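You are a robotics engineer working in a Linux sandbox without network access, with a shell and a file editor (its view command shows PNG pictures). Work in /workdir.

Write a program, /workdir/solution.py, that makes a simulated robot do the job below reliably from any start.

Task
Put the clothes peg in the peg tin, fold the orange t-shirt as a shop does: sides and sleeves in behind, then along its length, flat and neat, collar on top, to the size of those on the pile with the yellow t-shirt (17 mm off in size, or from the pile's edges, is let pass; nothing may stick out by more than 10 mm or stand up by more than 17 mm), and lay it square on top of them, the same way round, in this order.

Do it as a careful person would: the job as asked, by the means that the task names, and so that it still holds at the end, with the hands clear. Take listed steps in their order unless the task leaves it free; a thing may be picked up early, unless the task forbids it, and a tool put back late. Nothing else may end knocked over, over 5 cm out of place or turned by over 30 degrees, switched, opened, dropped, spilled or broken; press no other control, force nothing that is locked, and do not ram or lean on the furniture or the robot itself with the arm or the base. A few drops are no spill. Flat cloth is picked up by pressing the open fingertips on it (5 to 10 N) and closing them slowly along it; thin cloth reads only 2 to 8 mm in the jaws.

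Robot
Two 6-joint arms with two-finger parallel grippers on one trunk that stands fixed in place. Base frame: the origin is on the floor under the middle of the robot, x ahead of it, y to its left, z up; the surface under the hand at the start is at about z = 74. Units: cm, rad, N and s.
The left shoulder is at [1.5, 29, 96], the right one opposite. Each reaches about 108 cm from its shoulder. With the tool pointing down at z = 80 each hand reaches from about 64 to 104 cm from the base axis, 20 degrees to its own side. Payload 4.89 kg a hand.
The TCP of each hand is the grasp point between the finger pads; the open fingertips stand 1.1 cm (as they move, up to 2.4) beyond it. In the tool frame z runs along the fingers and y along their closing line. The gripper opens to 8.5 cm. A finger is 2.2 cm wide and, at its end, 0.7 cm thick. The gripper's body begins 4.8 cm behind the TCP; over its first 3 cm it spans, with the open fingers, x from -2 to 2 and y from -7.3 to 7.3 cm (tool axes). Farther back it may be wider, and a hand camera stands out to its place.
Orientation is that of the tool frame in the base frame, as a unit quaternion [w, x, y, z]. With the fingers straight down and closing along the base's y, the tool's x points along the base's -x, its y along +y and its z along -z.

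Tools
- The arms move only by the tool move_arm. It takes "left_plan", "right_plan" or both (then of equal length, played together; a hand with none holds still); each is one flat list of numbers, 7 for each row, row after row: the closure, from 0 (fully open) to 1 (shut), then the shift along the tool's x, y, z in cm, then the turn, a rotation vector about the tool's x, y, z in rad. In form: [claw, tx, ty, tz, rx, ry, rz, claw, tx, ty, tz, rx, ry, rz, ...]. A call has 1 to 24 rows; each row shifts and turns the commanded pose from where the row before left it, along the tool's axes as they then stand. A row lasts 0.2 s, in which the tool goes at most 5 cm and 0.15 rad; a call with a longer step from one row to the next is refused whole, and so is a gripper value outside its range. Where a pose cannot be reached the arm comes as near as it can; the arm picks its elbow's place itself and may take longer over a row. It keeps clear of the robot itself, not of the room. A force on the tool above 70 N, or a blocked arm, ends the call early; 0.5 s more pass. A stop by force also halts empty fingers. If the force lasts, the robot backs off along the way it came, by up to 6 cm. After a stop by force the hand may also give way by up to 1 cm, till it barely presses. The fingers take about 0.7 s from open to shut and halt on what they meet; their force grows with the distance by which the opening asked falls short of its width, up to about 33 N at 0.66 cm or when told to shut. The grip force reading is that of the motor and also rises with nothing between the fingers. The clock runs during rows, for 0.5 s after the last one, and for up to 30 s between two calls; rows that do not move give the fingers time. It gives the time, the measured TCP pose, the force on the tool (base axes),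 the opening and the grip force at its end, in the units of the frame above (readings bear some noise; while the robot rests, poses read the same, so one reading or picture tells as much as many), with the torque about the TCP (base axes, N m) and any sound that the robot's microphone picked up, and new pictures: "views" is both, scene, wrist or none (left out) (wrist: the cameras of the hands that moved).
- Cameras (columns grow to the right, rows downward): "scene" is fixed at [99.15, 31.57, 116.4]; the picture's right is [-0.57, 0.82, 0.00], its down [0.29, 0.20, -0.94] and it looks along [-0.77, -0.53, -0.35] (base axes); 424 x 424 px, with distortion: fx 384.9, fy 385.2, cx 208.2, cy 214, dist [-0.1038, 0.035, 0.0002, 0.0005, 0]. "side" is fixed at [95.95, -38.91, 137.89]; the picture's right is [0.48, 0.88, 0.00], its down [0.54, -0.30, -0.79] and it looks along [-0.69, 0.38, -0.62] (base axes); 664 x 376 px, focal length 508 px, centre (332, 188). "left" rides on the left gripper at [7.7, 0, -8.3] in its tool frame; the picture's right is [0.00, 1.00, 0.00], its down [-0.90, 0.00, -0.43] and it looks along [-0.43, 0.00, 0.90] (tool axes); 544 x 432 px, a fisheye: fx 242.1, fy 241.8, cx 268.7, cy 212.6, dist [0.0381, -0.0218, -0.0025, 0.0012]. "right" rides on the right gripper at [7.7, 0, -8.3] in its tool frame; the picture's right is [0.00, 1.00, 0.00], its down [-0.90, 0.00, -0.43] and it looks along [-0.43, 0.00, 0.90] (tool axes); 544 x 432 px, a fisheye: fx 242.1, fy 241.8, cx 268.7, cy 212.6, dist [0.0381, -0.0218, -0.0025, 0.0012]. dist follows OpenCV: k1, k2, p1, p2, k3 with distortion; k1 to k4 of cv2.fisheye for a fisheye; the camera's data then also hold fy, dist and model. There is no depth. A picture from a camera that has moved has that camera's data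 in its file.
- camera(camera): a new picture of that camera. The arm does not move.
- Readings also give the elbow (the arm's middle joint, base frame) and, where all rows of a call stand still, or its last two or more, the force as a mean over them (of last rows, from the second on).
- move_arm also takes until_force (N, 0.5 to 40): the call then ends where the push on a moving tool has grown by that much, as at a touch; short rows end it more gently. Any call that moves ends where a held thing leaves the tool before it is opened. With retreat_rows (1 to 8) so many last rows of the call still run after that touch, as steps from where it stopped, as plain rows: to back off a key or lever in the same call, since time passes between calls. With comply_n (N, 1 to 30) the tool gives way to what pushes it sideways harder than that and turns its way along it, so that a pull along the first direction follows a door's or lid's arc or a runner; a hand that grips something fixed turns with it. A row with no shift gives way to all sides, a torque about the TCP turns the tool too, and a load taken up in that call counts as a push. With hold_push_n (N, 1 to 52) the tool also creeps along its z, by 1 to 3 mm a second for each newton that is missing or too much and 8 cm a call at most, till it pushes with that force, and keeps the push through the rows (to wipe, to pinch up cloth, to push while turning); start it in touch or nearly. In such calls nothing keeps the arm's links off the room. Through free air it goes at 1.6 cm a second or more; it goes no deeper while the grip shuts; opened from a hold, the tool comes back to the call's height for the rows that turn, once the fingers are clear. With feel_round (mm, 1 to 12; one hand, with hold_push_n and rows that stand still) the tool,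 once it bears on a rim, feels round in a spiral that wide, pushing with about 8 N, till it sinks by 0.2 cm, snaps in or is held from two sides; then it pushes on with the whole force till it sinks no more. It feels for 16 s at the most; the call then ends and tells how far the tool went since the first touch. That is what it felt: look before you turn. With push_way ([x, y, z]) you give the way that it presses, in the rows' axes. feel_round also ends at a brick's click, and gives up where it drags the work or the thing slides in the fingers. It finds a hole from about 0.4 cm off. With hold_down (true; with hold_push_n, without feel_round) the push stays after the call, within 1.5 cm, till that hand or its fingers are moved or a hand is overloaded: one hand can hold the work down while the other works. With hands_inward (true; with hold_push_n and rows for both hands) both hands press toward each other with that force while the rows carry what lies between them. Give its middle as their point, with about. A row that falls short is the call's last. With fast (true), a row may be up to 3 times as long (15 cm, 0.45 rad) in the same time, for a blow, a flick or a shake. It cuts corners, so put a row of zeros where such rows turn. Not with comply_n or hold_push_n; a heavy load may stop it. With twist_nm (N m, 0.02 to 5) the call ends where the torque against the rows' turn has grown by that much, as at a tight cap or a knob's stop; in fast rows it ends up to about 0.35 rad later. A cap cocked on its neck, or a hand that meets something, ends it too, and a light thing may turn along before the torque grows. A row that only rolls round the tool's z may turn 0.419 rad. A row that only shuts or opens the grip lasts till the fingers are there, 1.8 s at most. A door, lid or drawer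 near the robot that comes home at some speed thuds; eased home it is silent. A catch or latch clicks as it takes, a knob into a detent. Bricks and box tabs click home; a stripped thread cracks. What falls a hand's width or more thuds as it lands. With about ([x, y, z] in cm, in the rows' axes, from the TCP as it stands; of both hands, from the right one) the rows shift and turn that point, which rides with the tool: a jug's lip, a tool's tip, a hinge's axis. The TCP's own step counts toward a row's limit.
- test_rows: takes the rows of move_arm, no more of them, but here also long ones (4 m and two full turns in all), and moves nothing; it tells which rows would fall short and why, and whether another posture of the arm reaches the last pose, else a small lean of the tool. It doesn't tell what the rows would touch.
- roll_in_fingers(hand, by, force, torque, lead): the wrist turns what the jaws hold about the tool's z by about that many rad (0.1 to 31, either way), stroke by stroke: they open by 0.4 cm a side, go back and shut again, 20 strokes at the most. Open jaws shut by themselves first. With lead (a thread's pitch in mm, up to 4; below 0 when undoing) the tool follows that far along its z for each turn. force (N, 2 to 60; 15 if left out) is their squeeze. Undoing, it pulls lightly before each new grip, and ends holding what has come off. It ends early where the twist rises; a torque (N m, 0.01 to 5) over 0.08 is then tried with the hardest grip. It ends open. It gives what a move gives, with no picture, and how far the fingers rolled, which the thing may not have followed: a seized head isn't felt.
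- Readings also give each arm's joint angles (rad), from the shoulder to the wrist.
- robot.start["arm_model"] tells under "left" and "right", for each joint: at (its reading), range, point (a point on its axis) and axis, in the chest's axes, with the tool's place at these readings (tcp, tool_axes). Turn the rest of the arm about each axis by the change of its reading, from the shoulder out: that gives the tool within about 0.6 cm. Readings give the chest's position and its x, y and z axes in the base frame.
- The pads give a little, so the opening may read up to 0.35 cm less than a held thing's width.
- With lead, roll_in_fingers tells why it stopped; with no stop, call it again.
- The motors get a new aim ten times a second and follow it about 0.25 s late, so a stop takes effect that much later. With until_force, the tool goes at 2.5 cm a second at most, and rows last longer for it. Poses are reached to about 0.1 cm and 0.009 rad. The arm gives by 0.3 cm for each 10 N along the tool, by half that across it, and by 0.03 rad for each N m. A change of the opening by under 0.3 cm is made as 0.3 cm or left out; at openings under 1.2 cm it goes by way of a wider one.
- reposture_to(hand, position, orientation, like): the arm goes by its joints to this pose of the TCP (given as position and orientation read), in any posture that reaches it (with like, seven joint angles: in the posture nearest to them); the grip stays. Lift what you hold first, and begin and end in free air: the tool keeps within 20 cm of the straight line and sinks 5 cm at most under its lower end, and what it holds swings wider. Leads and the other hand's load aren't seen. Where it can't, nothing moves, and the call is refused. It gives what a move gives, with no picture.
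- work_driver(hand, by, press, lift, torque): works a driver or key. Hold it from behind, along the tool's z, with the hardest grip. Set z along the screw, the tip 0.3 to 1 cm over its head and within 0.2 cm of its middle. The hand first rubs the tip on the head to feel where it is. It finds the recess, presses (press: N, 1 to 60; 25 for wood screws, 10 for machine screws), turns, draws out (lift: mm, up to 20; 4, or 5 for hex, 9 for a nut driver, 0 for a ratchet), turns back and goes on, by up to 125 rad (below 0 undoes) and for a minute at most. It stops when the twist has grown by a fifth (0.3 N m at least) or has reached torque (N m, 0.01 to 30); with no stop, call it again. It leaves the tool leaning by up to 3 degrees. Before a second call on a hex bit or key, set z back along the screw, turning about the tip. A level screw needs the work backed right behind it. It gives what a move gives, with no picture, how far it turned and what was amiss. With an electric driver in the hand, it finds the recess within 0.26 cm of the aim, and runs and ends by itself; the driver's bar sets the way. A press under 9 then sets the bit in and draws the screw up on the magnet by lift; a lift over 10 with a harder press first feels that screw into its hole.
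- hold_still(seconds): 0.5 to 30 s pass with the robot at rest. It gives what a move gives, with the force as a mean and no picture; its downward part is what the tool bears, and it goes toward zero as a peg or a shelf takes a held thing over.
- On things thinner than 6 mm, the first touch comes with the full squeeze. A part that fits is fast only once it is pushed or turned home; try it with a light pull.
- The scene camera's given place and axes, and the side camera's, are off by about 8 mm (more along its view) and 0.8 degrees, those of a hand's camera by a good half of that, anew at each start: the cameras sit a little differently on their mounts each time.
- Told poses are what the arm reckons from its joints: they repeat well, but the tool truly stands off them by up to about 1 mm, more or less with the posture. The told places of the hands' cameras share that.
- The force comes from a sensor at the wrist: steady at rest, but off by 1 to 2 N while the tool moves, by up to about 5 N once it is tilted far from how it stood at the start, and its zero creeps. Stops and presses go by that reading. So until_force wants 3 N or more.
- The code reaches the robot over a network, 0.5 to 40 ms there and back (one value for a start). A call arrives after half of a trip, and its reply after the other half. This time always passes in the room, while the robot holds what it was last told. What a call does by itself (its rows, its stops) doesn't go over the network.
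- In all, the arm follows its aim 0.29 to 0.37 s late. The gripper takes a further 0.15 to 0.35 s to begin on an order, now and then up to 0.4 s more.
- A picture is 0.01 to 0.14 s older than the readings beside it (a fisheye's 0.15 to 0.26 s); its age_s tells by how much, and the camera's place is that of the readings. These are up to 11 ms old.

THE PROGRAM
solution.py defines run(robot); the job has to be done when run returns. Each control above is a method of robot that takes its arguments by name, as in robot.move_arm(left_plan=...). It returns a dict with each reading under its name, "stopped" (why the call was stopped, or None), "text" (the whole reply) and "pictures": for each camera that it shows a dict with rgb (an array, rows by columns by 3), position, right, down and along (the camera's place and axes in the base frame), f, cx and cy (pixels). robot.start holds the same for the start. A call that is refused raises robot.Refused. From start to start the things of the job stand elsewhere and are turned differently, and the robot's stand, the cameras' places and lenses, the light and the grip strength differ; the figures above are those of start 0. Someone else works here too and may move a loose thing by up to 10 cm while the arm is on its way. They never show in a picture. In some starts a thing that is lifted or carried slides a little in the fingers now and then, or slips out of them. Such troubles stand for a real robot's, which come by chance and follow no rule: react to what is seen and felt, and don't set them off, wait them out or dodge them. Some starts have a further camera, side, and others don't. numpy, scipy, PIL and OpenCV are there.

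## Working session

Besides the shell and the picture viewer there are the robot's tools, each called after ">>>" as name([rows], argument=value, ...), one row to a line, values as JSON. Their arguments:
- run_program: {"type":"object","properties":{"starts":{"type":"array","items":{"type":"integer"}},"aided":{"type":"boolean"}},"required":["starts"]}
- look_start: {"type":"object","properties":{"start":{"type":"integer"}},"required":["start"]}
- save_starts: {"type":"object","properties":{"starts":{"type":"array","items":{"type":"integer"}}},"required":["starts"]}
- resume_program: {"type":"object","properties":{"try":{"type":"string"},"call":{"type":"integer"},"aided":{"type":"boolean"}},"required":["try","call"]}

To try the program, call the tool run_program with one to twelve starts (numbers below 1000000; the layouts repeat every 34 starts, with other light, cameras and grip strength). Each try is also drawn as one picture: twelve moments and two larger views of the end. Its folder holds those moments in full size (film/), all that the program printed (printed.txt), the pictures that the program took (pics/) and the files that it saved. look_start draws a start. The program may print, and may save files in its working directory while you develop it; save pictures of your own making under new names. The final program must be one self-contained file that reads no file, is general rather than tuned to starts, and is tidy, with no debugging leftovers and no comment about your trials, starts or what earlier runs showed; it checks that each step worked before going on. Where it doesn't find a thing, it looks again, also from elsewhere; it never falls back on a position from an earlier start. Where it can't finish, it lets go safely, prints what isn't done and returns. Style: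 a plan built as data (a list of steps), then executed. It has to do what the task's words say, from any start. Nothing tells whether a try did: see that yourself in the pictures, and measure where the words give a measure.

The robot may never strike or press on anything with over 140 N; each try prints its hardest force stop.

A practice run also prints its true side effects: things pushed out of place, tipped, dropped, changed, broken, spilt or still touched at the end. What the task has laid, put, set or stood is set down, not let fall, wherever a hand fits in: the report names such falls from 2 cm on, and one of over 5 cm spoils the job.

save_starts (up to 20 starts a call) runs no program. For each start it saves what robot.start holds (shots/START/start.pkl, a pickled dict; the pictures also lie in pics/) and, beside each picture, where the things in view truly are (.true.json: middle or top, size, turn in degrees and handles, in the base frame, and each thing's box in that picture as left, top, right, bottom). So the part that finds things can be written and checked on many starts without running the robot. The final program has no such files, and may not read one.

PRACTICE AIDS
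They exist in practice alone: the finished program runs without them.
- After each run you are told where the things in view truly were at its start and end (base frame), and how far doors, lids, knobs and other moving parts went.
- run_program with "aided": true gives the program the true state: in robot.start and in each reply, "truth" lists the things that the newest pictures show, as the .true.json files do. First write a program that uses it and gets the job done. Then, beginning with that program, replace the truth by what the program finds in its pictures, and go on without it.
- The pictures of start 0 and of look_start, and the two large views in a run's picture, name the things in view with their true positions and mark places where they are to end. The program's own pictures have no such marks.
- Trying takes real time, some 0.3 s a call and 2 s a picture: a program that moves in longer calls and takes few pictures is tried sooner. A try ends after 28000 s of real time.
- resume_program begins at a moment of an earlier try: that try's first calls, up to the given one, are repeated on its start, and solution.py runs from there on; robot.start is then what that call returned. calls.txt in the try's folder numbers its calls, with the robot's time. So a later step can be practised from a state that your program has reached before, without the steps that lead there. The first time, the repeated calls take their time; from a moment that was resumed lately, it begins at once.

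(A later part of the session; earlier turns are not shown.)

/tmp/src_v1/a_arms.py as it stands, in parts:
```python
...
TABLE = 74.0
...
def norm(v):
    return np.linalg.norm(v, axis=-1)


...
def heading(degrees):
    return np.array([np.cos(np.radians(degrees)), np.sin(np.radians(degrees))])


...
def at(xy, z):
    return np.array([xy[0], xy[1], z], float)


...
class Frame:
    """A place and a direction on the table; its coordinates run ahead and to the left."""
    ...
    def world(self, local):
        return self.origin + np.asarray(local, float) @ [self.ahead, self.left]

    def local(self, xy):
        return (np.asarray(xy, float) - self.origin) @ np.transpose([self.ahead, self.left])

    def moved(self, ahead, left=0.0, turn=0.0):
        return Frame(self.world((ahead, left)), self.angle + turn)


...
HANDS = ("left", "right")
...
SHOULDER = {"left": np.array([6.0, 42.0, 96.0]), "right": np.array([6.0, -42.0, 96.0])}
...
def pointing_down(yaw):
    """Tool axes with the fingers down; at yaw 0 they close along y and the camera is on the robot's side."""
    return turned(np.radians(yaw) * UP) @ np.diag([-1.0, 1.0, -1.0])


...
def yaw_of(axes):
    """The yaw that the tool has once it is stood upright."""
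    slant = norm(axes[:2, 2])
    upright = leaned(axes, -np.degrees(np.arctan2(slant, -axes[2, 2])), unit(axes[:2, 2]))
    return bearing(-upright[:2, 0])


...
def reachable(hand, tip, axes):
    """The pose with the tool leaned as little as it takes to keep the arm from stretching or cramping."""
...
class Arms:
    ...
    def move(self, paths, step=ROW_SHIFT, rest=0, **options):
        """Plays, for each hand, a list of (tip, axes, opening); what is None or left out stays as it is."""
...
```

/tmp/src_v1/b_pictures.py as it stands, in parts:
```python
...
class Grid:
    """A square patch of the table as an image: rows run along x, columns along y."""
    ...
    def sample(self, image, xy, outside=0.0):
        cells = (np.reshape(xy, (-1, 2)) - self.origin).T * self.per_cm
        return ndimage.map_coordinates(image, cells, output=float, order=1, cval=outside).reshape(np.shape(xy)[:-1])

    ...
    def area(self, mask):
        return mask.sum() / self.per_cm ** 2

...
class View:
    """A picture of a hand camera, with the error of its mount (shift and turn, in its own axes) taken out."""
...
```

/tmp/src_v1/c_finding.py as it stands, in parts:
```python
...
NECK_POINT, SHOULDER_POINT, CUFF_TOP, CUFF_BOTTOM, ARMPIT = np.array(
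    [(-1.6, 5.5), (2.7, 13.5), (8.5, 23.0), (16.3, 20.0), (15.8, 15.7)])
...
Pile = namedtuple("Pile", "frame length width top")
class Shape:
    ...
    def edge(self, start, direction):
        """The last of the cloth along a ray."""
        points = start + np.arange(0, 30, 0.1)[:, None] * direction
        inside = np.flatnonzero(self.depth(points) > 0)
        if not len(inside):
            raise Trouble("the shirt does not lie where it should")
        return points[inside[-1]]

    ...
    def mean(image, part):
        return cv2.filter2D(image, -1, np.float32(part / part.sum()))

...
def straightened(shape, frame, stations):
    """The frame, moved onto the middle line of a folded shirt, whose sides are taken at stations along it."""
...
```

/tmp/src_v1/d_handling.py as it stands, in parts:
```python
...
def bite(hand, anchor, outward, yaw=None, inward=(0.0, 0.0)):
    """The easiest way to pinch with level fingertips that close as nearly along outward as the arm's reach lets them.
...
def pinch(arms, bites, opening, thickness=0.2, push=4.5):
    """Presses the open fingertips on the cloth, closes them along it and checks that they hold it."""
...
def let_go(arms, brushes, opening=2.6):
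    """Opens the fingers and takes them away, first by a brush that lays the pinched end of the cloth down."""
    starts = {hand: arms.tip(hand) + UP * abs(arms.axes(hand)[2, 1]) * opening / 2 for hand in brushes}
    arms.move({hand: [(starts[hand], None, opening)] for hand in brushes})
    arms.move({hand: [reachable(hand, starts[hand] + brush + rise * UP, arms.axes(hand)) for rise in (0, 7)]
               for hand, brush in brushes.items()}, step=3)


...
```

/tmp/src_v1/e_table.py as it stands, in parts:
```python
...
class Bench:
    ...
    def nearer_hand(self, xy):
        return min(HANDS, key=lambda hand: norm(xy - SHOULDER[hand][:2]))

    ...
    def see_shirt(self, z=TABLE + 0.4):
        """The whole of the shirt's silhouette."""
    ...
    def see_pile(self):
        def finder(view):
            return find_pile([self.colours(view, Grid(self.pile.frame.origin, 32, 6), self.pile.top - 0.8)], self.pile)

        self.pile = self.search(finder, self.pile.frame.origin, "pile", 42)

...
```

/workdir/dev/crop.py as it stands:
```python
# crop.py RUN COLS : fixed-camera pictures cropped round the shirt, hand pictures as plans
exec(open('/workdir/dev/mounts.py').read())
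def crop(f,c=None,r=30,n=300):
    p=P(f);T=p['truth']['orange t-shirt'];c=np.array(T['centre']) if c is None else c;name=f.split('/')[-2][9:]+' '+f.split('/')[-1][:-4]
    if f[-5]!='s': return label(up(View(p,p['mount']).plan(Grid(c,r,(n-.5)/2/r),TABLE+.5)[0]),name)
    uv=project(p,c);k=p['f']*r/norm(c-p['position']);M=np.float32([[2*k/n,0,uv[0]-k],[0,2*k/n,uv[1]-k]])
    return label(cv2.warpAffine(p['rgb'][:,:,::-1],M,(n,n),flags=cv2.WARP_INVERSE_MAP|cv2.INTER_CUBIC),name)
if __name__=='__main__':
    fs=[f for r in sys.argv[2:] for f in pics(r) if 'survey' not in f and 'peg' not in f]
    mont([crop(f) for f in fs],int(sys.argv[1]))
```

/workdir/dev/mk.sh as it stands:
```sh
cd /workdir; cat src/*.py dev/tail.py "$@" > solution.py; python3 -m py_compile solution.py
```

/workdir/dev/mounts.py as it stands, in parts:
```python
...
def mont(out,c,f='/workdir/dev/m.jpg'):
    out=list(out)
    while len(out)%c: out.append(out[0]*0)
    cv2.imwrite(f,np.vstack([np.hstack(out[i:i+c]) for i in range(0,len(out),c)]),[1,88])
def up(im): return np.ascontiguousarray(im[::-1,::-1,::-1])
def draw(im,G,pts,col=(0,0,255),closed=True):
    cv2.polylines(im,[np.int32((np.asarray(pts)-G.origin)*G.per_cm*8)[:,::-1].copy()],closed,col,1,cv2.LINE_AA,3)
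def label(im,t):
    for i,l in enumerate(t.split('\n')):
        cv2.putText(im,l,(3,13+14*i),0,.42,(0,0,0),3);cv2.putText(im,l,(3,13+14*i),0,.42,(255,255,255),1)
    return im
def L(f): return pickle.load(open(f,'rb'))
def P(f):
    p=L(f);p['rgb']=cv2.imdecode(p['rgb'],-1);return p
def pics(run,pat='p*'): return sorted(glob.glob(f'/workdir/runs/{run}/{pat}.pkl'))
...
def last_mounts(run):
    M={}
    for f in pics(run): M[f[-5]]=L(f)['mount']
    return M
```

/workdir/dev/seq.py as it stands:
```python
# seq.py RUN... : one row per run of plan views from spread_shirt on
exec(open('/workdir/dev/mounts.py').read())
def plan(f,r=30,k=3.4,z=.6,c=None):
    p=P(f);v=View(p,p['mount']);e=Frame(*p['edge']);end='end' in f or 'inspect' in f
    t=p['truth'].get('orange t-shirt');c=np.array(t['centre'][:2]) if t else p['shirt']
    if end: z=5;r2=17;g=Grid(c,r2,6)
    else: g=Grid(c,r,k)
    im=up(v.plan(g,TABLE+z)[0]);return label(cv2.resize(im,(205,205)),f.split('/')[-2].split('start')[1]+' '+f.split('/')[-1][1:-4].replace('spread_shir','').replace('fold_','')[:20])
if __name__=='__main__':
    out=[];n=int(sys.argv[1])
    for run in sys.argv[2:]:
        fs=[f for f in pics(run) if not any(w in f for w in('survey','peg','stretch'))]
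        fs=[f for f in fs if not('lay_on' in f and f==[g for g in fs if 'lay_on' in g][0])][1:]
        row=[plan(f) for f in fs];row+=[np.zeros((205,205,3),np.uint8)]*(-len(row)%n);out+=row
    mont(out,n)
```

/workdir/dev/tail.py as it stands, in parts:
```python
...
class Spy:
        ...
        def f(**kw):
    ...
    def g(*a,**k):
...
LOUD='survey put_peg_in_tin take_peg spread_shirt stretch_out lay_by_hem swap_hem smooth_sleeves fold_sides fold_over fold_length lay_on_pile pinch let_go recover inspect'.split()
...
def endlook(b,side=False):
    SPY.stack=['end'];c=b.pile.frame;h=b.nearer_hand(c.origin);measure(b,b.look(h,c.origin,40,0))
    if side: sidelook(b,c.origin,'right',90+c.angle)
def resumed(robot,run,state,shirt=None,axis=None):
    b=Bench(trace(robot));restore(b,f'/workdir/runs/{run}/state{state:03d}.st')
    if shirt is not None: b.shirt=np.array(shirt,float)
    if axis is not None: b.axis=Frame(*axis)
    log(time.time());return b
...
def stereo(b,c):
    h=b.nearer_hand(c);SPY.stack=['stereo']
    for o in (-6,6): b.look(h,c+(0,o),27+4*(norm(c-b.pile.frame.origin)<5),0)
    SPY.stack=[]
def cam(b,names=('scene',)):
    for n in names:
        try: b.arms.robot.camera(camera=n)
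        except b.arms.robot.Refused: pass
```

```bash
cd /workdir; cat > dev/seq2.py <<'E'
# seq2.py N RUN... : all shirt views incl. stretch
exec(open('/workdir/dev/seq.py').read().split("if __name__")[0])
out=[];n=int(sys.argv[1])
for run in sys.argv[2:]:
    fs=[f for f in pics(run) if not any(w in f for w in('survey','peg'))]
    row=[plan(f) for f in fs];row+=[np.zeros((205,205,3),np.uint8)]*(-len(row)%n);out+=row
mont(out,n)
E
python3 dev/seq2.py 8 025_start109 025_start104 025_start113; cat runs/025_start109/log.txt | cut -c1-190 | head -120
```

```text
variant 1 {'SLEEVE_BITE': 3.8, 'SLEEVE_DRAW': 2.5, 'SLEEVE_CREASE': 7.3} 1798415258.0894508
[0] 0.0s survey
   pic p01_survey_l
   pic p02_survey_r
   pic p03_survey_l
   pic p04_survey_l
   pic p05_survey_l
   pic p06_survey_r
   pic p07_survey_r
   pic p08_survey_r
   calibrated_mounts -> {l:[-0.21, -0.21, -0.24, -0.0, 0.0, -0.01] r:[0.28, -0.62, 0.35, -0.0, -0.0, -0.01]}
   find_edge -> F([32.7, -25.9],0.0)
   find_pile -> P(F([66.2, 0.9],-3.5),[21.7, 17.9, 77.6])
   find_tin -> [41.14, 8.89]
   find_peg -> F([46.9, -4.4],55.0)
[14] 20.0s put_peg_in_tin
   pic p09_put_peg_in__l
   find_tin -> [41.33, 8.97]
   peg_is_in_tin -> False
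  [16] 38.1s take_peg
     pic p10_put_peg_in_-take_peg_l
     find_peg -> F([47.1, -3.9],60.0)
     pic p11_put_peg_in_-take_peg_l
     find_peg -> F([46.8, -4.3],55.0)
   pic p12_put_peg_in__l
   find_tin -> [41.31, 9.0]
   pic p13_put_peg_in__l
   find_tin -> [41.29, 9.0]
   peg_is_in_tin -> True
[32] 64.8s spread_shirt
   pic p14_spread_shir_r
   see_shirt -> S([50.8, -25.8],307)
   find_flat_shirt -> None
  [34] 66.5s stretch_out S([50.8, -25.8],307)
     room_for -> F([48.7, -15.9],-90.0)
     loose_end -> ([55.6, -34.34] [-0.87, -0.49])
    [34] 66.5s pinch {r:B([55.6, -34.3],out-151,yaw-61,lean0)} 4.20
         l:z103.9 w8.53 r:z74.3 w0.48 T[[42.7,-24.1,74.1],[50.0,-25.0,74.1],[55.6,-34.7,74.9],[47.0,-16.7,74.1]] n[58.3,-29.5,74.5] top85.0 o0.19
     pic p15_spread_shir-stretch_out_l
    [43] 86.6s pinch {l:B([50.7, -15.3],out0,yaw-90,lean0)} 4.20
         l:z74.3 w0.48 r:z77.4 w0.48 T[[40.6,-13.8,74.2],[48.7,-36.1,74.1],[48.6,-59.2,78.1],[50.8,-14.3,74.8]] n[41.5,-36.9,74.2] top79.3 o0.41
     room_for -> F([28.7, -33.9],0.0)
    [50] 99.5s tauten 21.80
         half 21.9
    [58] 111.1s let_go {l:[0.0, 0.0, 0.0] r:[0.0, 0.0, 0.0]} 4.20
         l:z82.4 w4.22 r:z82.4 w4.22 T[[33.7,-20.0,74.4],[37.1,-51.8,75.0],[65.3,-51.1,75.4],[64.4,-16.1,75.3]] n[52.7,-34.4,74.6] top79.2 o0.64
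   pic p16_spread_shir_r
   see_shirt -> S([49.8, -34.6],976)
   find_flat_shirt -> None
  [62] 117.2s lay_by_hem S([49.8, -34.6],976) F([34.4, -36.1],-174.3)
     room_for -> F([38.7, -42.9],24.0)
    [62] 117.2s pinch {r:B([38.8, -50.3],out-174,yaw96,lean0) l:B([35.8, -21.2],out-174,yaw-84,lean0)} 3.20
TXT 65 stopped in row 8 (left hand): the force on the tool changed by as much as was asked; the commanded pose now lies on the row's line, as far along as the tool got
         l:z74.3 w0.31 r:z74.2 w0.2 T[[35.5,-20.2,74.1],[38.8,-51.4,74.9],[65.2,-51.1,75.4],[64.3,-15.9,75.2]] n[52.7,-34.3,74.6] top79.2 o0.62
    [68] 131.6s tauten 17.00
         half 15.79
    [74] 141.9s let_go {l:[2.74, 1.22, 0.0] r:[2.74, 1.22, 0.0]}
         l:z81.5 w2.65 r:z81.7 w2.58 T[[69.6,-11.8,74.8],[81.9,-41.2,75.0],[53.6,-60.7,74.3],[36.5,-23.4,76.2]] n[36.4,-42.4,74.2] top76.3 o0.97
   pic p17_spread_shir_r
   see_shirt -> S([56.0, -34.8],1460)
   find_flat_shirt -> F([36.8, -42.0],21.9)
[78] 148.8s fold_sides
   pic p18_fold_sides_r
   see_shirt -> S([56.0, -34.8],1459)
  [80] 151.1s fold_over [68.24, -14.15] [-0.37, 0.93] 7.70 -0.30 1.10
    [81] 152.6s pinch {r:B([68.2, -14.1],out112,yaw22,lean0)} 2.80
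         l:z103.9 w2.65 r:z74.3 w0.2 T[[69.3,-12.6,74.6],[81.9,-41.1,75.0],[53.6,-60.7,74.3],[36.6,-23.4,76.2]] n[36.4,-42.4,74.2] top76.3 o0.96
    [86] 163.4s let_go {r:[0.59, -1.38, 0.3]}
         l:z103.9 w2.65 r:z82.4 w2.58 T[[75.1,-24.3,75.4],[81.9,-41.1,75.0],[53.6,-60.7,74.3],[40.5,-23.2,76.2]] n[36.5,-41.8,74.3] top76.9 o0.83
  [88] 166.3s fold_over [78.92, -40.14] [0.37, -0.93] -7.70 -0.30 1.10
    [89] 167.5s pinch {r:B([78.9, -40.1],out-68,yaw22,lean0)} 2.80
         l:z103.9 w2.65 r:z74.3 w0.37 T[[75.3,-24.6,75.3],[81.2,-39.7,75.4],[53.6,-60.7,74.3],[40.5,-23.3,76.2]] n[36.6,-41.8,74.3] top77.0 o0.82
    [95] 178.8s let_go {r:[-0.53, 1.4, 0.3]}
         l:z103.9 w2.65 r:z82.4 w2.65 T[[75.3,-24.0,75.3],[76.4,-27.0,75.9],[57.4,-56.6,74.7],[40.5,-23.3,76.2]] n[36.9,-42.0,74.4] top77.0 o0.69
   pic p19_fold_sides_r
   see_shirt -> S([54.4, -35.5],1028)
  [99] 184.2s fold_over [42.6, -22.37] [-0.0, 1.0] 7.30 2.50 1.20
    [100] 185.5s pinch {r:B([42.6, -22.4],out90,yaw0,lean0)} 2.80
TXT 103 stopped in row 8 (right hand): the force on the tool changed by as much as was asked; the commanded pose now lies on the row's line, as far along as the tool got
         l:z103.9 w2.65 r:z74.5 w0.37 T[[75.3,-24.0,75.3],[76.4,-27.0,75.9],[57.4,-56.6,74.7],[40.7,-23.5,75.4]] n[36.9,-42.0,74.2] top77.0 o0.68
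    [105] 197.1s let_go {r:[0.36, -1.46, 0.3]}
         l:z103.9 w2.65 r:z82.2 w2.65 T[[75.8,-25.8,75.1],[76.4,-27.0,75.8],[57.4,-56.6,74.7],[46.4,-43.3,75.2]] n[36.9,-42.2,74.2] top76.9 o0.6
   pic p20_fold_sides_r
   see_shirt -> S([55.9, -36.9],884)
  [109] 202.2s fold_over [57.3, -54.73] [0.59, -0.81] -7.30 2.50 1.90
    [110] 203.5s pinch {r:B([57.3, -54.7],out-54,yaw36,lean0)} 2.80
TXT 113 stopped in row 8 (right hand): the force on the tool changed by as much as was asked; the commanded pose now lies on the row's line, as far along as the tool got
         l:z103.9 w2.65 r:z74.2 w0.24 T[[75.8,-25.8,75.1],[76.4,-27.0,75.8],[56.6,-55.6,74.2],[46.4,-43.3,75.2]] n[37.0,-42.2,74.3] top76.9 o0.59
    [117] 217.4s let_go {r:[-0.7, 1.33, 0.3]}
         l:z103.9 w2.65 r:z82.9 w2.65 T[[75.8,-25.8,75.2],[76.2,-26.9,76.1],[44.8,-33.4,76.2],[46.4,-43.3,75.2]] n[37.0,-42.2,74.2] top77.1 o0.49
[119] 220.2s fold_length
   pic p21_fold_length_r
   see_shirt -> S([56.4, -34.2],708)
   straightened -> F([36.9, -42.3],22.4)
  [121] 222.7s pinch {l:B([72.9, -21.5],out22,yaw-68,lean20) r:B([77.1, -31.6],out22,yaw-68,lean20)} 2.70 0.30
TXT 124 stopped in row 8 (right hand): the force on the tool changed by as much as was asked; the commanded pose now lies on the row's line, as far along as the tool got
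       l:z74.6 w0.17 r:z74.6 w0.17 T[[75.9,-25.5,75.2],[76.6,-26.9,76.0],[45.4,-33.1,76.2],[47.0,-43.0,75.2]] n[37.5,-41.8,74.2] top77.1 o0.48
  [128] 237.4s let_go {l:[-2.31, -0.95, 0.0] r:[-2.31, -0.95, 0.0]}
       l:z82.7 w2.55 r:z82.5 w2.55 T[[37.3,-38.7,74.3],[37.7,-43.3,74.6],[44.4,-33.9,75.9],[46.7,-43.2,74.9]] n[37.4,-42.1,74.2] top78.0 o0.24
[130] 240.0s lay_on_pile
   pic p22_lay_on_pile_l
   find_pile -> P(F([66.5, 0.9],-3.0),[21.7, 17.9, 77.6])
   pic p23_lay_on_pile_r
   see_shirt -> S([46.4, -38.1],366)
   straightened -> F([37.3, -41.7],21.9)
  [134] 245.4s pinch {l:B([50.4, -29.4],out22,yaw-68,lean12) r:B([55.2, -41.5],out22,yaw-68,lean12)} 5.00 0.40
TXT 137 stopped in row 8 (right hand): the force on the tool changed by as much as was asked; the commanded pose now lies on the row's line, as far along as the tool got
       l:z74.8 w0.71 r:z74.9 w0.71 T[[37.5,-38.9,74.3],[38.0,-43.4,74.5],[44.5,-34.0,75.9],[46.9,-43.3,75.0]] n[37.6,-42.2,74.2] top77.6 o0.23
  [144] 267.3s let_go {l:[-3.5, 0.19, 0.3] r:[-3.5, 0.19, 0.3]}
       l:z86.0 w2.58 r:z85.9 w2.58 T[[74.2,3.9,78.9],[74.5,-3.6,78.6],[68.4,5.5,79.1],[68.7,-4.7,80.3]] n[76.1,-0.3,78.4] top82.0 o0.26
   pic p24_end_l
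MEASURE x -11.6..10.7 y -9.6..9.3 size 22.2x19.0 top 82.0 mean 79.6 | L [7.7, 8.3, 8.8, 9.2, 9.3] R [9.0, 9.1, 9.2, 9.6, 9.3] back [-11.5, -11.5, -11.4] front [9.9, 10.7] corners [[-11.2, -8
1798416449.597604
```

View /workdir/dev/m.jpg

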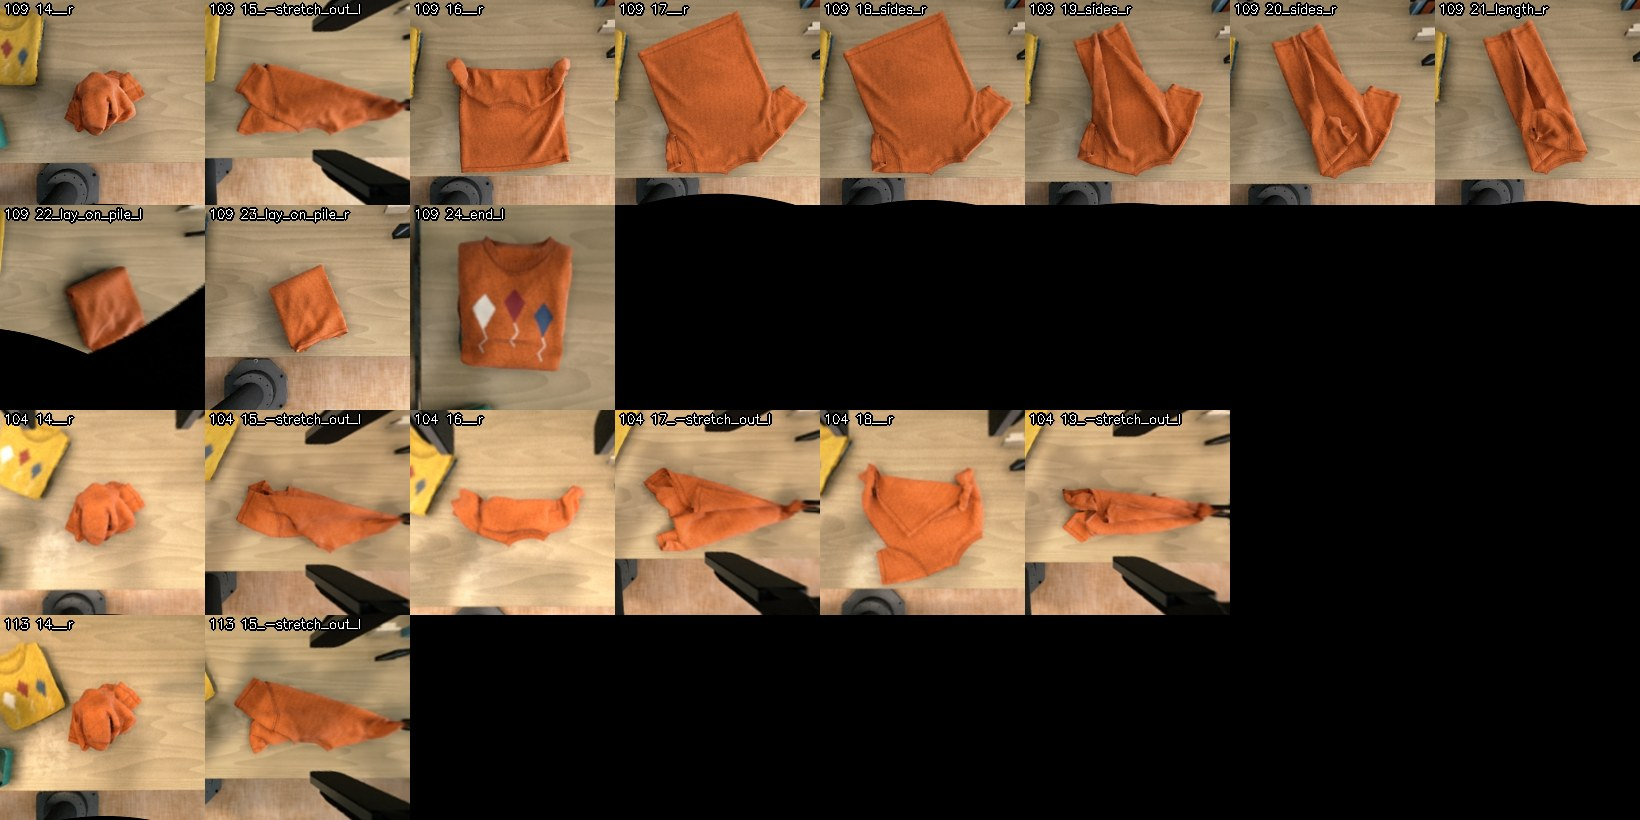

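```bash
cd /workdir; for r in runs/017_* runs/018_* runs/025_* runs/030_*; do echo -n "${r#runs/} "; grep -A2 -E "pinch \{l:B[^r]*\} 4.20" $r/log.txt | grep -m1 -E "l:z" | cut -c1-130 | tr -s ' ' | tr '\n' ' '; grep -E "see_shirt" $r/log.txt | sed -n 2,3p | sed 's/.*\],//' | tr '\n' ' '; echo; done; grep -v pic runs/025_start104/log.txt | sed -n '/spread_shirt/,$p' | cut -c1-170 | head -50
```

```text
017_start35  l:z74.3 w0.64 r:z77.4 w0.56 T[[36.0,-10.4,74.2],[41.8,-32.1,74.1],[43.7,-55.0,78.3],[51.1,-11.4,75.0]] n[37.6,-32.0,75.5] 1047)    TROUBLE in see_shirt the orange shirt is not to be seen 
017_start36 
017_start37 
017_start39 
017_start40 
017_start816 
018_start69  l:z74.2 w0.51 r:z77.5 w0.51 T[[35.6,-12.2,74.2],[45.9,-29.1,74.2],[43.9,-54.4,78.2],[45.9,-9.6,74.1]] n[36.5,-32.7,74.2]  990) 1461) 
018_start70  l:z74.2 w0.49 r:z77.5 w0.49 T[[45.5,-10.5,74.2],[58.3,-28.6,74.2],[53.7,-55.7,77.9],[58.0,-11.3,74.4]] n[46.8,-33.3,75.6] 981) 1424) 
018_start71  l:z74.2 w0.43 r:z77.5 w0.43 T[[46.4,-28.8,74.2],[56.6,-34.8,74.2],[44.1,-62.0,77.3],[44.5,-17.6,74.1]] n[35.4,-40.2,74.2] 959) 1349) 
018_start73  l:z74.2 w0.31 r:z77.4 w0.48 T[[40.8,-5.4,74.2],[47.9,-29.5,74.1],[48.9,-51.6,78.6],[53.6,-6.6,74.8]] n[42.1,-28.6,75.2] t 961) 1417) 
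018_start74  l:z74.2 w0.35 r:z77.5 w0.49 T[[47.4,-8.3,74.2],[55.3,-24.1,74.2],[53.9,-46.7,78.0],[57.6,-2.1,74.7]] n[47.4,-24.6,74.2] t 962) 1390) 
018_start850  l:z74.4 w0.57 r:z77.5 w0.47 T[[45.5,-10.4,74.5],[54.4,-34.7,74.1],[53.5,-56.9,78.8],[56.0,-12.8,74.5]] n[45.7,-35.2,74.2] 978) 1487) 
025_start103  l:z74.2 w0.44 r:z77.4 w0.64 T[[40.6,-21.8,74.2],[43.6,-30.9,74.2],[43.7,-54.3,77.4],[46.5,-9.2,74.1]] n[36.2,-31.8,74.5]  979) 1426) 
025_start104  l:z74.3 w0.51 r:z77.4 w0.49 T[[59.2,-13.3,74.6],[62.4,-25.6,74.2],[53.6,-56.0,78.4],[52.3,-11.7,75.0]] n[46.0,-34.9,74.2] 429) 917) 
025_start107  l:z74.2 w0.48 r:z77.5 w0.51 T[[41.3,-5.9,74.4],[47.0,-25.1,74.2],[48.6,-51.4,78.1],[53.0,-6.2,74.3]] n[41.9,-28.6,74.2] t 978) 1460) 
025_start109  l:z74.3 w0.48 r:z77.4 w0.48 T[[40.6,-13.8,74.2],[48.7,-36.1,74.1],[48.6,-59.2,78.1],[50.8,-14.3,74.8]] n[41.5,-36.9,74.2] 976) 1460) 
025_start111  l:z74.3 w0.48 r:z77.5 w0.48 T[[42.5,-16.1,74.2],[46.5,-34.0,74.1],[48.6,-58.6,78.4],[53.9,-14.6,74.1]] n[42.5,-35.8,74.2] 987) 1408) 
025_start113  l:z74.2 w0.43 r:z77.4 w0.48 T[[40.4,-27.4,74.2],[45.0,-42.3,74.2],[49.0,-66.9,78.2],[53.1,-21.8,74.7]] n[43.3,-44.2,74.2] 
030_start114  l:z74.3 w0.35 r:z77.5 w0.48 T[[35.0,-10.3,74.2],[41.4,-31.0,74.1],[43.9,-54.2,78.1],[47.9,-8.9,74.1]] n[36.3,-31.5,74.2]  987) 1492) 
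030_start115  l:z74.3 w0.4 r:z77.5 w0.53 T[[40.1,-8.2,74.2],[48.0,-30.7,74.1],[48.9,-52.5,78.1],[51.0,-7.1,74.1]] n[41.0,-30.6,74.2] to 983) 1409) 
030_start137  l:z74.3 w0.3 r:z77.5 w0.46 T[[36.3,-14.1,74.2],[40.9,-32.6,74.1],[43.6,-55.0,77.3],[49.9,-10.6,74.1]] n[37.4,-32.3,75.3]  949) 1489) 
030_start142  l:z74.2 w0.48 r:z77.5 w0.48 T[[48.8,-2.0,74.2],[51.9,-21.3,74.2],[53.7,-46.7,77.8],[60.1,-1.9,74.5]] n[47.9,-23.4,74.9] t 978) 1472) 
030_start148  l:z74.2 w0.36 r:z77.5 w0.48 T[[35.2,-9.5,74.3],[48.6,-31.9,74.1],[43.8,-54.3,78.3],[45.9,-9.4,74.1]] n[35.8,-32.6,74.2] t 988) 1376) 
030_start149  l:z74.2 w0.48 r:z77.5 w0.48 T[[41.9,-7.0,74.8],[50.3,-30.4,74.2],[49.2,-52.8,78.1],[54.8,-8.9,74.2]] n[42.1,-30.5,75.4] t 981) 1358) 
030_start171  l:z74.3 w0.35 r:z77.4 w0.61 T[[42.4,-22.7,74.1],[43.0,-30.4,74.2],[43.5,-54.4,77.3],[44.2,-9.1,74.5]] n[36.0,-32.1,74.2]  964) 1390) 
030_start176  l:z74.2 w0.4 r:z77.5 w0.48 T[[47.8,-1.5,74.7],[57.7,-23.1,74.2],[53.2,-46.7,78.2],[57.5,-2.4,74.1]] n[46.6,-25.0,74.9] to 987) 1400) 
[32] 61.8s spread_shirt
   see_shirt -> S([60.6, -21.1],306)
   find_flat_shirt -> None
  [34] 63.4s stretch_out S([60.6, -21.1],306)
     room_for -> F([53.6, -12.7],-90.0)
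     loose_end -> ([65.35, -29.59] [-0.87, -0.49])
    [34] 63.4s pinch {r:B([65.4, -29.6],out-151,yaw-61,lean0)} 4.20
         l:z104.0 w8.53 r:z74.2 w0.49 T[[52.7,-19.2,74.1],[60.0,-20.2,74.1],[65.4,-30.0,75.2],[57.0,-11.9,74.1]] n[68.3,-24.8,74.5] top85.0 o0.19
    [43] 82.5s pinch {l:B([55.5, -14.5],out0,yaw-90,lean0)} 4.20
         l:z74.3 w0.51 r:z77.4 w0.49 T[[59.2,-13.3,74.6],[62.4,-25.6,74.2],[53.6,-56.0,78.4],[52.3,-11.7,75.0]] n[46.0,-34.9,74.2] top79.3 o0.36
     room_for -> F([33.6, -30.7],0.0)
    [49] 94.7s tauten 21.80
         half 21.9
    [57] 105.9s let_go {l:[0.0, 0.0, 0.0] r:[0.0, 0.0, 0.0]} 4.20
         l:z82.5 w4.21 r:z82.4 w4.21 T[[67.7,-12.2,74.2],[67.1,-22.2,74.1],[71.1,-48.1,75.5],[68.1,-9.9,75.4]] n[57.7,-31.5,74.2] top78.4 o0.29
   see_shirt -> S([64.5, -28.9],429)
   find_flat_shirt -> None
  [61] 111.9s stretch_out S([64.5, -28.9],429)
     room_for -> F([53.6, -12.7],-90.0)
     loose_end -> ([68.28, -45.79] [0.92, -0.39])
    [61] 111.9s pinch {r:B([68.3, -45.8],out-23,yaw-113,lean0)} 4.20
         l:z104.0 w4.21 r:z74.5 w0.68 T[[67.7,-12.2,74.2],[67.1,-22.2,74.1],[68.2,-47.1,74.7],[68.1,-9.9,75.4]] n[57.7,-31.5,74.2] top78.4 o0.27
    [69] 132.1s pinch {l:B([58.2, -14.7],out0,yaw-90,lean0)} 4.20
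         l:z74.2 w0.49 r:z77.5 w0.65 T[[58.4,-11.9,74.8],[59.4,-27.6,76.4],[53.8,-56.9,77.6],[44.1,-17.9,74.1]] n[50.1,-38.4,74.2] top79.5 o0.39
     room_for -> F([33.6, -30.7],0.0)
    [76] 144.6s tauten 21.80
         half 21.9
    [84] 156.7s let_go {l:[0.0, 0.0, 0.0] r:[0.0, 0.0, 0.0]} 4.20
         l:z82.4 w4.16 r:z82.3 w4.24 T[[71.6,-13.3,74.2],[52.7,-28.4,75.5],[72.5,-45.6,74.9],[39.0,-21.7,74.9]] n[49.5,-45.7,74.2] top78.3 o0.61
   see_shirt -> S([57.0, -32.0],917)
   find_flat_shirt -> None
  [88] 163.4s stretch_out S([57.0, -32.0],917)
     room_for -> F([53.6, -12.7],-90.0)
     loose_end -> ([68.09, -46.42] [0.97, 0.24])
    [88] 163.4s pinch {r:B([68.1, -46.4],out14,yaw-76,lean0)} 4.20
TXT 91 stopped in row 8 (right hand): the force on the tool changed by as much as was asked; the commanded pose now lies on the row's line, as far along as the tool got
         l:z103.9 w4.16 r:z74.7 w0.65 T[[71.6,-13.3,74.2],[52.7,-28.4,75.5],[68.7,-46.7,74.1],[39.0,-21.7,74.9]] n[49.6,-45.7,74.2] top78.1 o0.6
    [96] 183.0s pinch {l:B([57.2, -18.2],out0,yaw-90,lean0)} 4.20
TXT 99 stopped in row 8 (left hand): the force on the tool changed by as much as was asked; the commanded pose now lies on the row's line, as far along as the tool got
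         l:z74.5 w0.16 r:z77.2 w0.65 T[[59.5,-15.9,74.1],[55.7,-27.8,77.8],[53.7,-56.2,76.5],[49.4,-17.9,74.1]] n[54.5,-39.0,74.2] top79.7 o0.31
     room_for -> F([33.6, -30.7],0.0)
     TROUBLE in stretch_out the left hand does not hold the cloth
   TROUBLE in spread_shirt the left hand does not hold the cloth
Traceback (most recent call last):
  File "solution.py", line 1183, in run
    try: f(robot)
         ~^^^^^^^
  File "solution.py", line 1192, in run
    for s in PLAN: globals()[s.__name__](b);snapshot(b)
                   ~~~~~~~~~~~~~~~~~~~~~^^^
```

```bash
cd /workdir; cat > dev/x12.py <<'E'
def fold_length1(bench,BITE=2.2,SHORT=-1.0,ARCH=.6):
    arms = bench.arms
    shape = bench.see_shirt(TABLE + 0.9)
    axis = straightened(shape, bench.axis, (7, 10, 13, 16, 30, 34, 38))
    axis = axis.moved(axis.local(shape.outline)[:, 0].min() - NECK_POINT[0])
    anchor=shape.edge(axis.world((30,0)),axis.ahead)-BITE*axis.ahead
    hand=bench.nearer_hand(anchor);grip=bite(hand,anchor,axis.ahead)
    pinch(arms,{hand:grip},BITE+1.2,.4)
    start,end=axis.local(anchor)[0],SHORT+BITE
    middle, radius = (start + end) / 2, (start - end) / 2
    ax=pointing_down(yaw_of(grip.axes))
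    arms.move({hand:[reachable(hand,at(axis.world((middle + radius * np.cos(a),0)),TABLE+1.5+ARCH*radius*np.sin(a)),ax) for a in np.radians([30,60,90])]},step=3.5)
    cam(bench)
    arms.move({hand:[reachable(hand,at(axis.world((middle + radius * np.cos(a),0)),TABLE+1.5+ARCH*radius*np.sin(a)),ax) for a in np.radians([120,150])]+[reachable(hand,at(axis.world((end,0)),TABLE+1.8),ax)]},step=3.5,rest=1)
    let_go(arms,{hand:at(-2.5*axis.ahead,0)})
    bench.axis, bench.shirt = axis, axis.world((10, 0))
def lay_on_pile1(bench,BITE=3.5):
    arms = bench.arms
    bench.see_pile()
    shape = bench.see_shirt(TABLE + 1.1)
    axis = straightened(shape, bench.axis, (6, 9, 12, 15, 18))
    fold = np.mean([axis.local(shape.edge(axis.world((10, aside)), axis.ahead))[0] for aside in (-5, 0, 5)])
    length = fold - axis.local(shape.outline)[:, 0].min() + 1.3
    grip = axis.moved(fold - BITE);hand='right';b=bite(hand,grip.origin,axis.ahead)
    pinch(arms,{hand:b},BITE+1.5,.4);yaw=yaw_of(b.axes)-axis.angle
    def go(st,**k): arms.move({hand:[reachable(hand,at(f.origin,z),pointing_down(yaw+f.angle)) for f,z in st]},**k)
    go([(grip.moved(-1.5), TABLE + 7), (grip.moved(-10.5), TABLE + 18), (grip.moved(-13.5), TABLE + 22),(grip.moved(-11.5), TABLE + 27)], step=3.5)
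    cam(bench)
    pile, top = bench.pile.frame, bench.pile.top
    go([(pile.moved(length / 2), top + length - 1.5)], step=4);cam(bench)
    go([(pile.moved(length / 2 - 2.5), top + length - 6), (pile.moved(7.5 - length / 2), top + 3.8),(pile.moved(4.3 - length / 2), top + 1.1)], step=3, rest=1);cam(bench)
    let_go(arms, {hand: at(-3.5 * pile.ahead, 0.3)})
    bench.shirt = pile.origin
LOUD+=['fold_length1','lay_on_pile1']
@guarded
def run(robot):
    b=resumed(robot,'025_start109',119)
    fold_length1(b);lay_on_pile1(b);endlook(b);stereo(b,b.pile.frame.origin)
E
sh dev/mk.sh dev/x12.py; sed -n 117,121p runs/025_start109/calls.txt | cut -c1-150; cat dev/fin.py
```

```text
117 217.4 s move_arm
118 218.8 s move_arm
119 220.2 s move_arm
120 222.7 s move_arm
121 222.7 s camera
# fin.py RUN... : carry pictures, end view, side view, height map
exec(open('/workdir/dev/st.py').read().split("if __name__")[0]);exec(open('/workdir/dev/ends.py').read().split("\n",1)[1].split("if __name__")[0]);exec(open('/workdir/dev/crop.py').read().split("\n",2)[2].split("if __name__")[0])
def hmap(a,b):
    ps=[P(a),P(b)];vs=[View(p,p['mount']) for p in ps];T=ps[0]['truth']['orange t-shirt'];g=Grid((0,0),16,8);on=T['centre'][2]>78
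    t=ps[0]['truth']['folded yellow t-shirt'];F=Frame(t['centre'][:2],t['yaw']+90) if on else Frame(T['centre'][:2],ps[0]['axis'][1]);g.places=F.world(g.places)
    z0=78.2 if on else 74;H,S=heights(vs,g,np.arange(z0-.5,z0+5,.1));c=Colours(vs[0],Frame(*ps[0]['edge']),g,z0+1.2).cloth();m=g.depth(ndimage.binary_fill_holes(c))>.9
    q=np.percentile(H[m],[50,95,99]);return label(cv2.resize(cv2.applyColorMap(np.uint8(np.clip((H-z0)/4,0,1)*255*m),cv2.COLORMAP_TURBO)[::-1,::-1],(321,321)),f"{a.split('/')[-2][9:]} true {T['top_z']} {q.round(1)}")
if __name__=='__main__':
    out=[]
    for run in sys.argv[2:]:
        fs=pics(run+'*');st=[f for f in fs if 'stereo' in f]
        for f in fs:
            if f[-5]=='s': out.append(crop(f,r=20,n=321))
            elif f in st[1::2]: out.append(hmap(st[st.index(f)-1],f))
            elif 'end' in f.split('/')[-1] or f==([g for g in fs if 'lay_on' in g and g[-5]!='s']or[0])[-1]: out.append(tile(f))
    mont(out,int(sys.argv[1]))
```

>>> resume_program(try="025_start109", call=119, aided=true)

```text
start 109: the program ran to its end; ended at 266 s after 27 calls; force stops 0; side effects: none; picture: runs/035_start109/film.png
truly, at the start (base frame, cm): clothes peg middle [47.0, -4.2, 74.8], turned 56.0 degrees; peg tin top [41.3, 8.9, 74.4], turned -73.0 degrees; orange t-shirt middle [50.5, -25.4, 77.2], its own corners (two of the hem, then the upper outer ends) [[42.7, -24.1, 74.1], [49.9, -24.9, 74.1], [53.0, -36.2, 74.1], [47.0, -16.7, 74.1]], the middle of its top edge [58.1, -29.6, 74.5], 20% lying open; folded yellow t-shirt middle [66.5, 0.8, 77.1], turned -94.0 degrees; folded blue t-shirt middle [67.5, 0.7, 75.0], turned -97.0 degrees; peg tin middle [41.3, 8.9, 76.0], turned -73.0 degrees; mug middle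 [65.0, 33.0, 80.7], turned -70.0 degrees; kettle switch middle [79.3, 32.3, 79.8], turned to 0.0 degrees (shut 0.0, open 14.0)
truly, at the end (base frame, cm): clothes peg middle [41.7, 8.9, 75.2], turned -15.0 degrees; peg tin top [41.3, 8.9, 74.4], turned -73.0 degrees; orange t-shirt middle [66.8, 0.7, 79.9], its own corners (two of the hem, then the upper outer ends) [[74.3, 4.3, 78.3], [72.8, -4.7, 78.6], [71.9, 6.0, 80.3], [72.4, -4.9, 80.6]], the middle of its top edge [78.4, -2.2, 76.7], 26% lying open; folded yellow t-shirt middle [66.5, 0.8, 77.1], turned -94.0 degrees; folded blue t-shirt middle [67.5, 0.7, 75.0], turned -97.0 degrees; peg tin middle [41.3, 8.9, 76.0], turned -73.0 degrees; mug middle [65.0, 33.0, 80.7], turned -70.0 degrees; kettle switch middle [79.3, 32.3, 79.8], turned to 0.0 degrees (shut 0.0, open 14.0)
truly, parts that move: kettle switch turns from 0 (shut) to 14 (open) degrees: 0 at the start, 0 to 0 on the way, 0 at the end; kettle lid turns from 0 (shut) to 82 (open) degrees: -0 at the start, -0 to -0 on the way, -0 at the end
FAILED Trouble('a move ended early: out of reach')
```

```bash
cd /workdir; cut -c1-250 runs/035_start109/log.txt | head -40; python3 dev/fin.py 5 035_start109
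```

```text
1798422574.458973
[0] 220.2s fold_length1
   pic p01_fold_length_r
   see_shirt -> S([56.5, -34.2],709)
   straightened -> F([36.9, -42.2],22.3)
  [2] 222.7s pinch {r:B([74.3, -26.9],out22,yaw-68,lean0)} 3.40 0.40
       l:z104.0 w2.65 r:z74.5 w0.41 T[[74.5,-26.8,75.3],[74.9,-28.8,75.0],[44.9,-33.4,76.2],[46.5,-43.3,75.1]] n[37.0,-42.1,74.2] top77.2 o0.49
   pic p02_fold_length_s
  [9] 236.0s let_go {r:[-2.31, -0.95, 0.0]}
       l:z104.0 w2.65 r:z82.8 w2.65 T[[36.9,-41.5,74.5],[38.6,-43.7,75.0],[44.3,-33.7,76.0],[46.3,-43.5,74.9]] n[36.9,-42.2,74.2] top80.3 o0.26
[11] 238.7s lay_on_pile1
   pic p03_lay_on_pile_l
   find_pile -> P(F([66.5, 0.9],-3.2),[21.7, 17.9, 77.6])
   pic p04_lay_on_pile_r
   see_shirt -> S([46.6, -38.1],367)
   straightened -> F([37.2, -41.5],20.6)
  [15] 244.1s pinch {r:B([53.7, -35.4],out21,yaw-69,lean0)} 5.00 0.40
       l:z103.9 w8.53 r:z74.8 w0.48 T[[37.3,-41.1,74.4],[38.8,-43.4,75.0],[44.3,-33.5,76.1],[46.3,-43.3,75.0]] n[36.9,-42.2,74.2] top79.4 o0.24
   pic p05_lay_on_pile_s
   pic p06_lay_on_pile_s
   pic p07_lay_on_pile_s
  [25] 262.1s let_go {r:[-3.49, 0.2, 0.3]}
TXT 27 right hand out of reach, approached as far as the arm can: row 3 (row 3: the arm would meet the other arm; short by 0.6 cm and 0.0 rad)
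     TROUBLE in let_go a move ended early: out of reach
   TROUBLE in lay_on_pile1 a move ended early: out of reach
Traceback (most recent call last):
  File "solution.py", line 1183, in run
    try: f(robot)
         ~^^^^^^^
  File "solution.py", line 1232, in run
    fold_length1(b);lay_on_pile1(b);endlook(b);stereo(b,b.pile.frame.origin)
                    ~~~~~~~~~~~~^^^
  File "solution.py", line 1135, in g
    try: r=f(*a,**k)
           ~^^^^^^^^
  File "solution.py", line 1226, in lay_on_pile1
    let_go(arms, {hand: at(-3.5 * pile.ahead, 0.3)})
    ~~~~~~^^^^^^^^^^^^^^^^^^^^^^^^^^^^^^^^^^^^^^^^^^
  File "solution.py", line 1135, in g
    try: r=f(*a,**k)
```

View /workdir/dev/m.jpg

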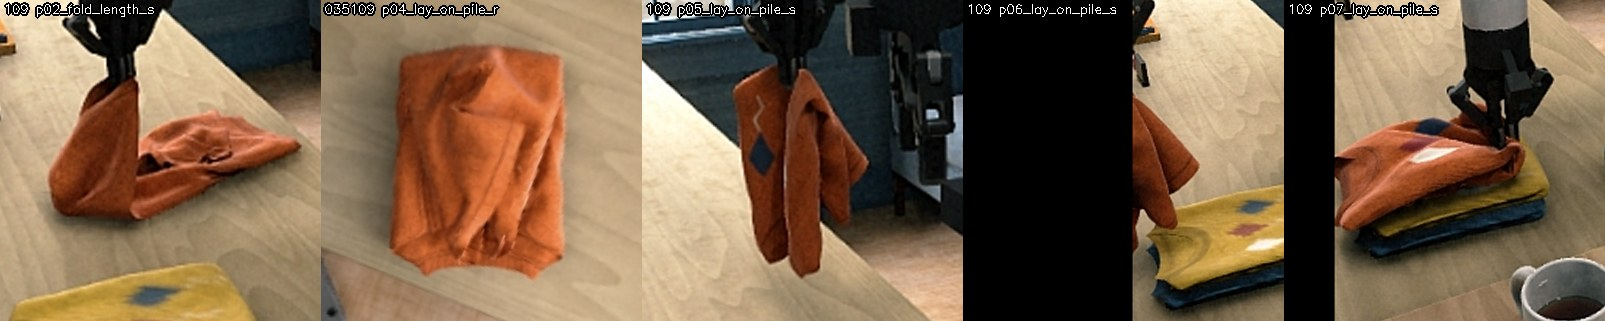

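```bash
cd /workdir; ls runs/024_start44/*.st; cat > dev/place.py <<'E'
exec(open('/workdir/dev/mounts.py').read())
class B(Bench):
    def __init__(s,run):
        f=sorted(glob.glob(f'/workdir/runs/{run}/state*.st'))[0]
        for k,v in L(f).items(): setattr(s,k,v if v is None else Frame(*v) if k in('edge','peg','axis') else Pile(Frame(*v[0]),*v[1:]) if k=='pile' else Grid(v,70,2) if k=='area' else v)
FAR=[f'024_start{s}' for s in(38,42,44,49,50,54,59,60,65,66)]
if __name__=='__main__':
    out=[]
    for run in FAR:
        b=B(run);g=Grid(b.edge.world((25,0)),48,3.3);im=np.zeros((g.size,g.size,3),np.uint8);cnt=np.zeros(im.shape[:2])+1e9
        M=last_mounts(run)
        for f in pics(run,'p0[3-8]*'):
            p=P(f);v=View(p,M[f[-5]]);a,ok=v.plan(g,TABLE);d=norm(g.places-v.position[:2])/(v.position[2]-TABLE);t=ok&(d<cnt);im[t]=a[t];cnt[t]=d[t]
        fr=b.area.sample(b.free,g.places)>.5;im[~fr]=im[~fr]*.55
        for h in HANDS:
            for r in(92,103): draw(im,g,[SHOULDER[h][:2]+r*heading(a) for a in range(-90,90,3)],(255,0,0) if h=='left' else (0,0,255),False)
        out.append(label(up(im),f'{int(run[9:])%34} E{b.edge.origin[0]:.1f}'))
    mont(out,5)
E
python3 dev/place.py
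```

```text
runs/024_start44/state014.st
runs/024_start44/state032.st
```

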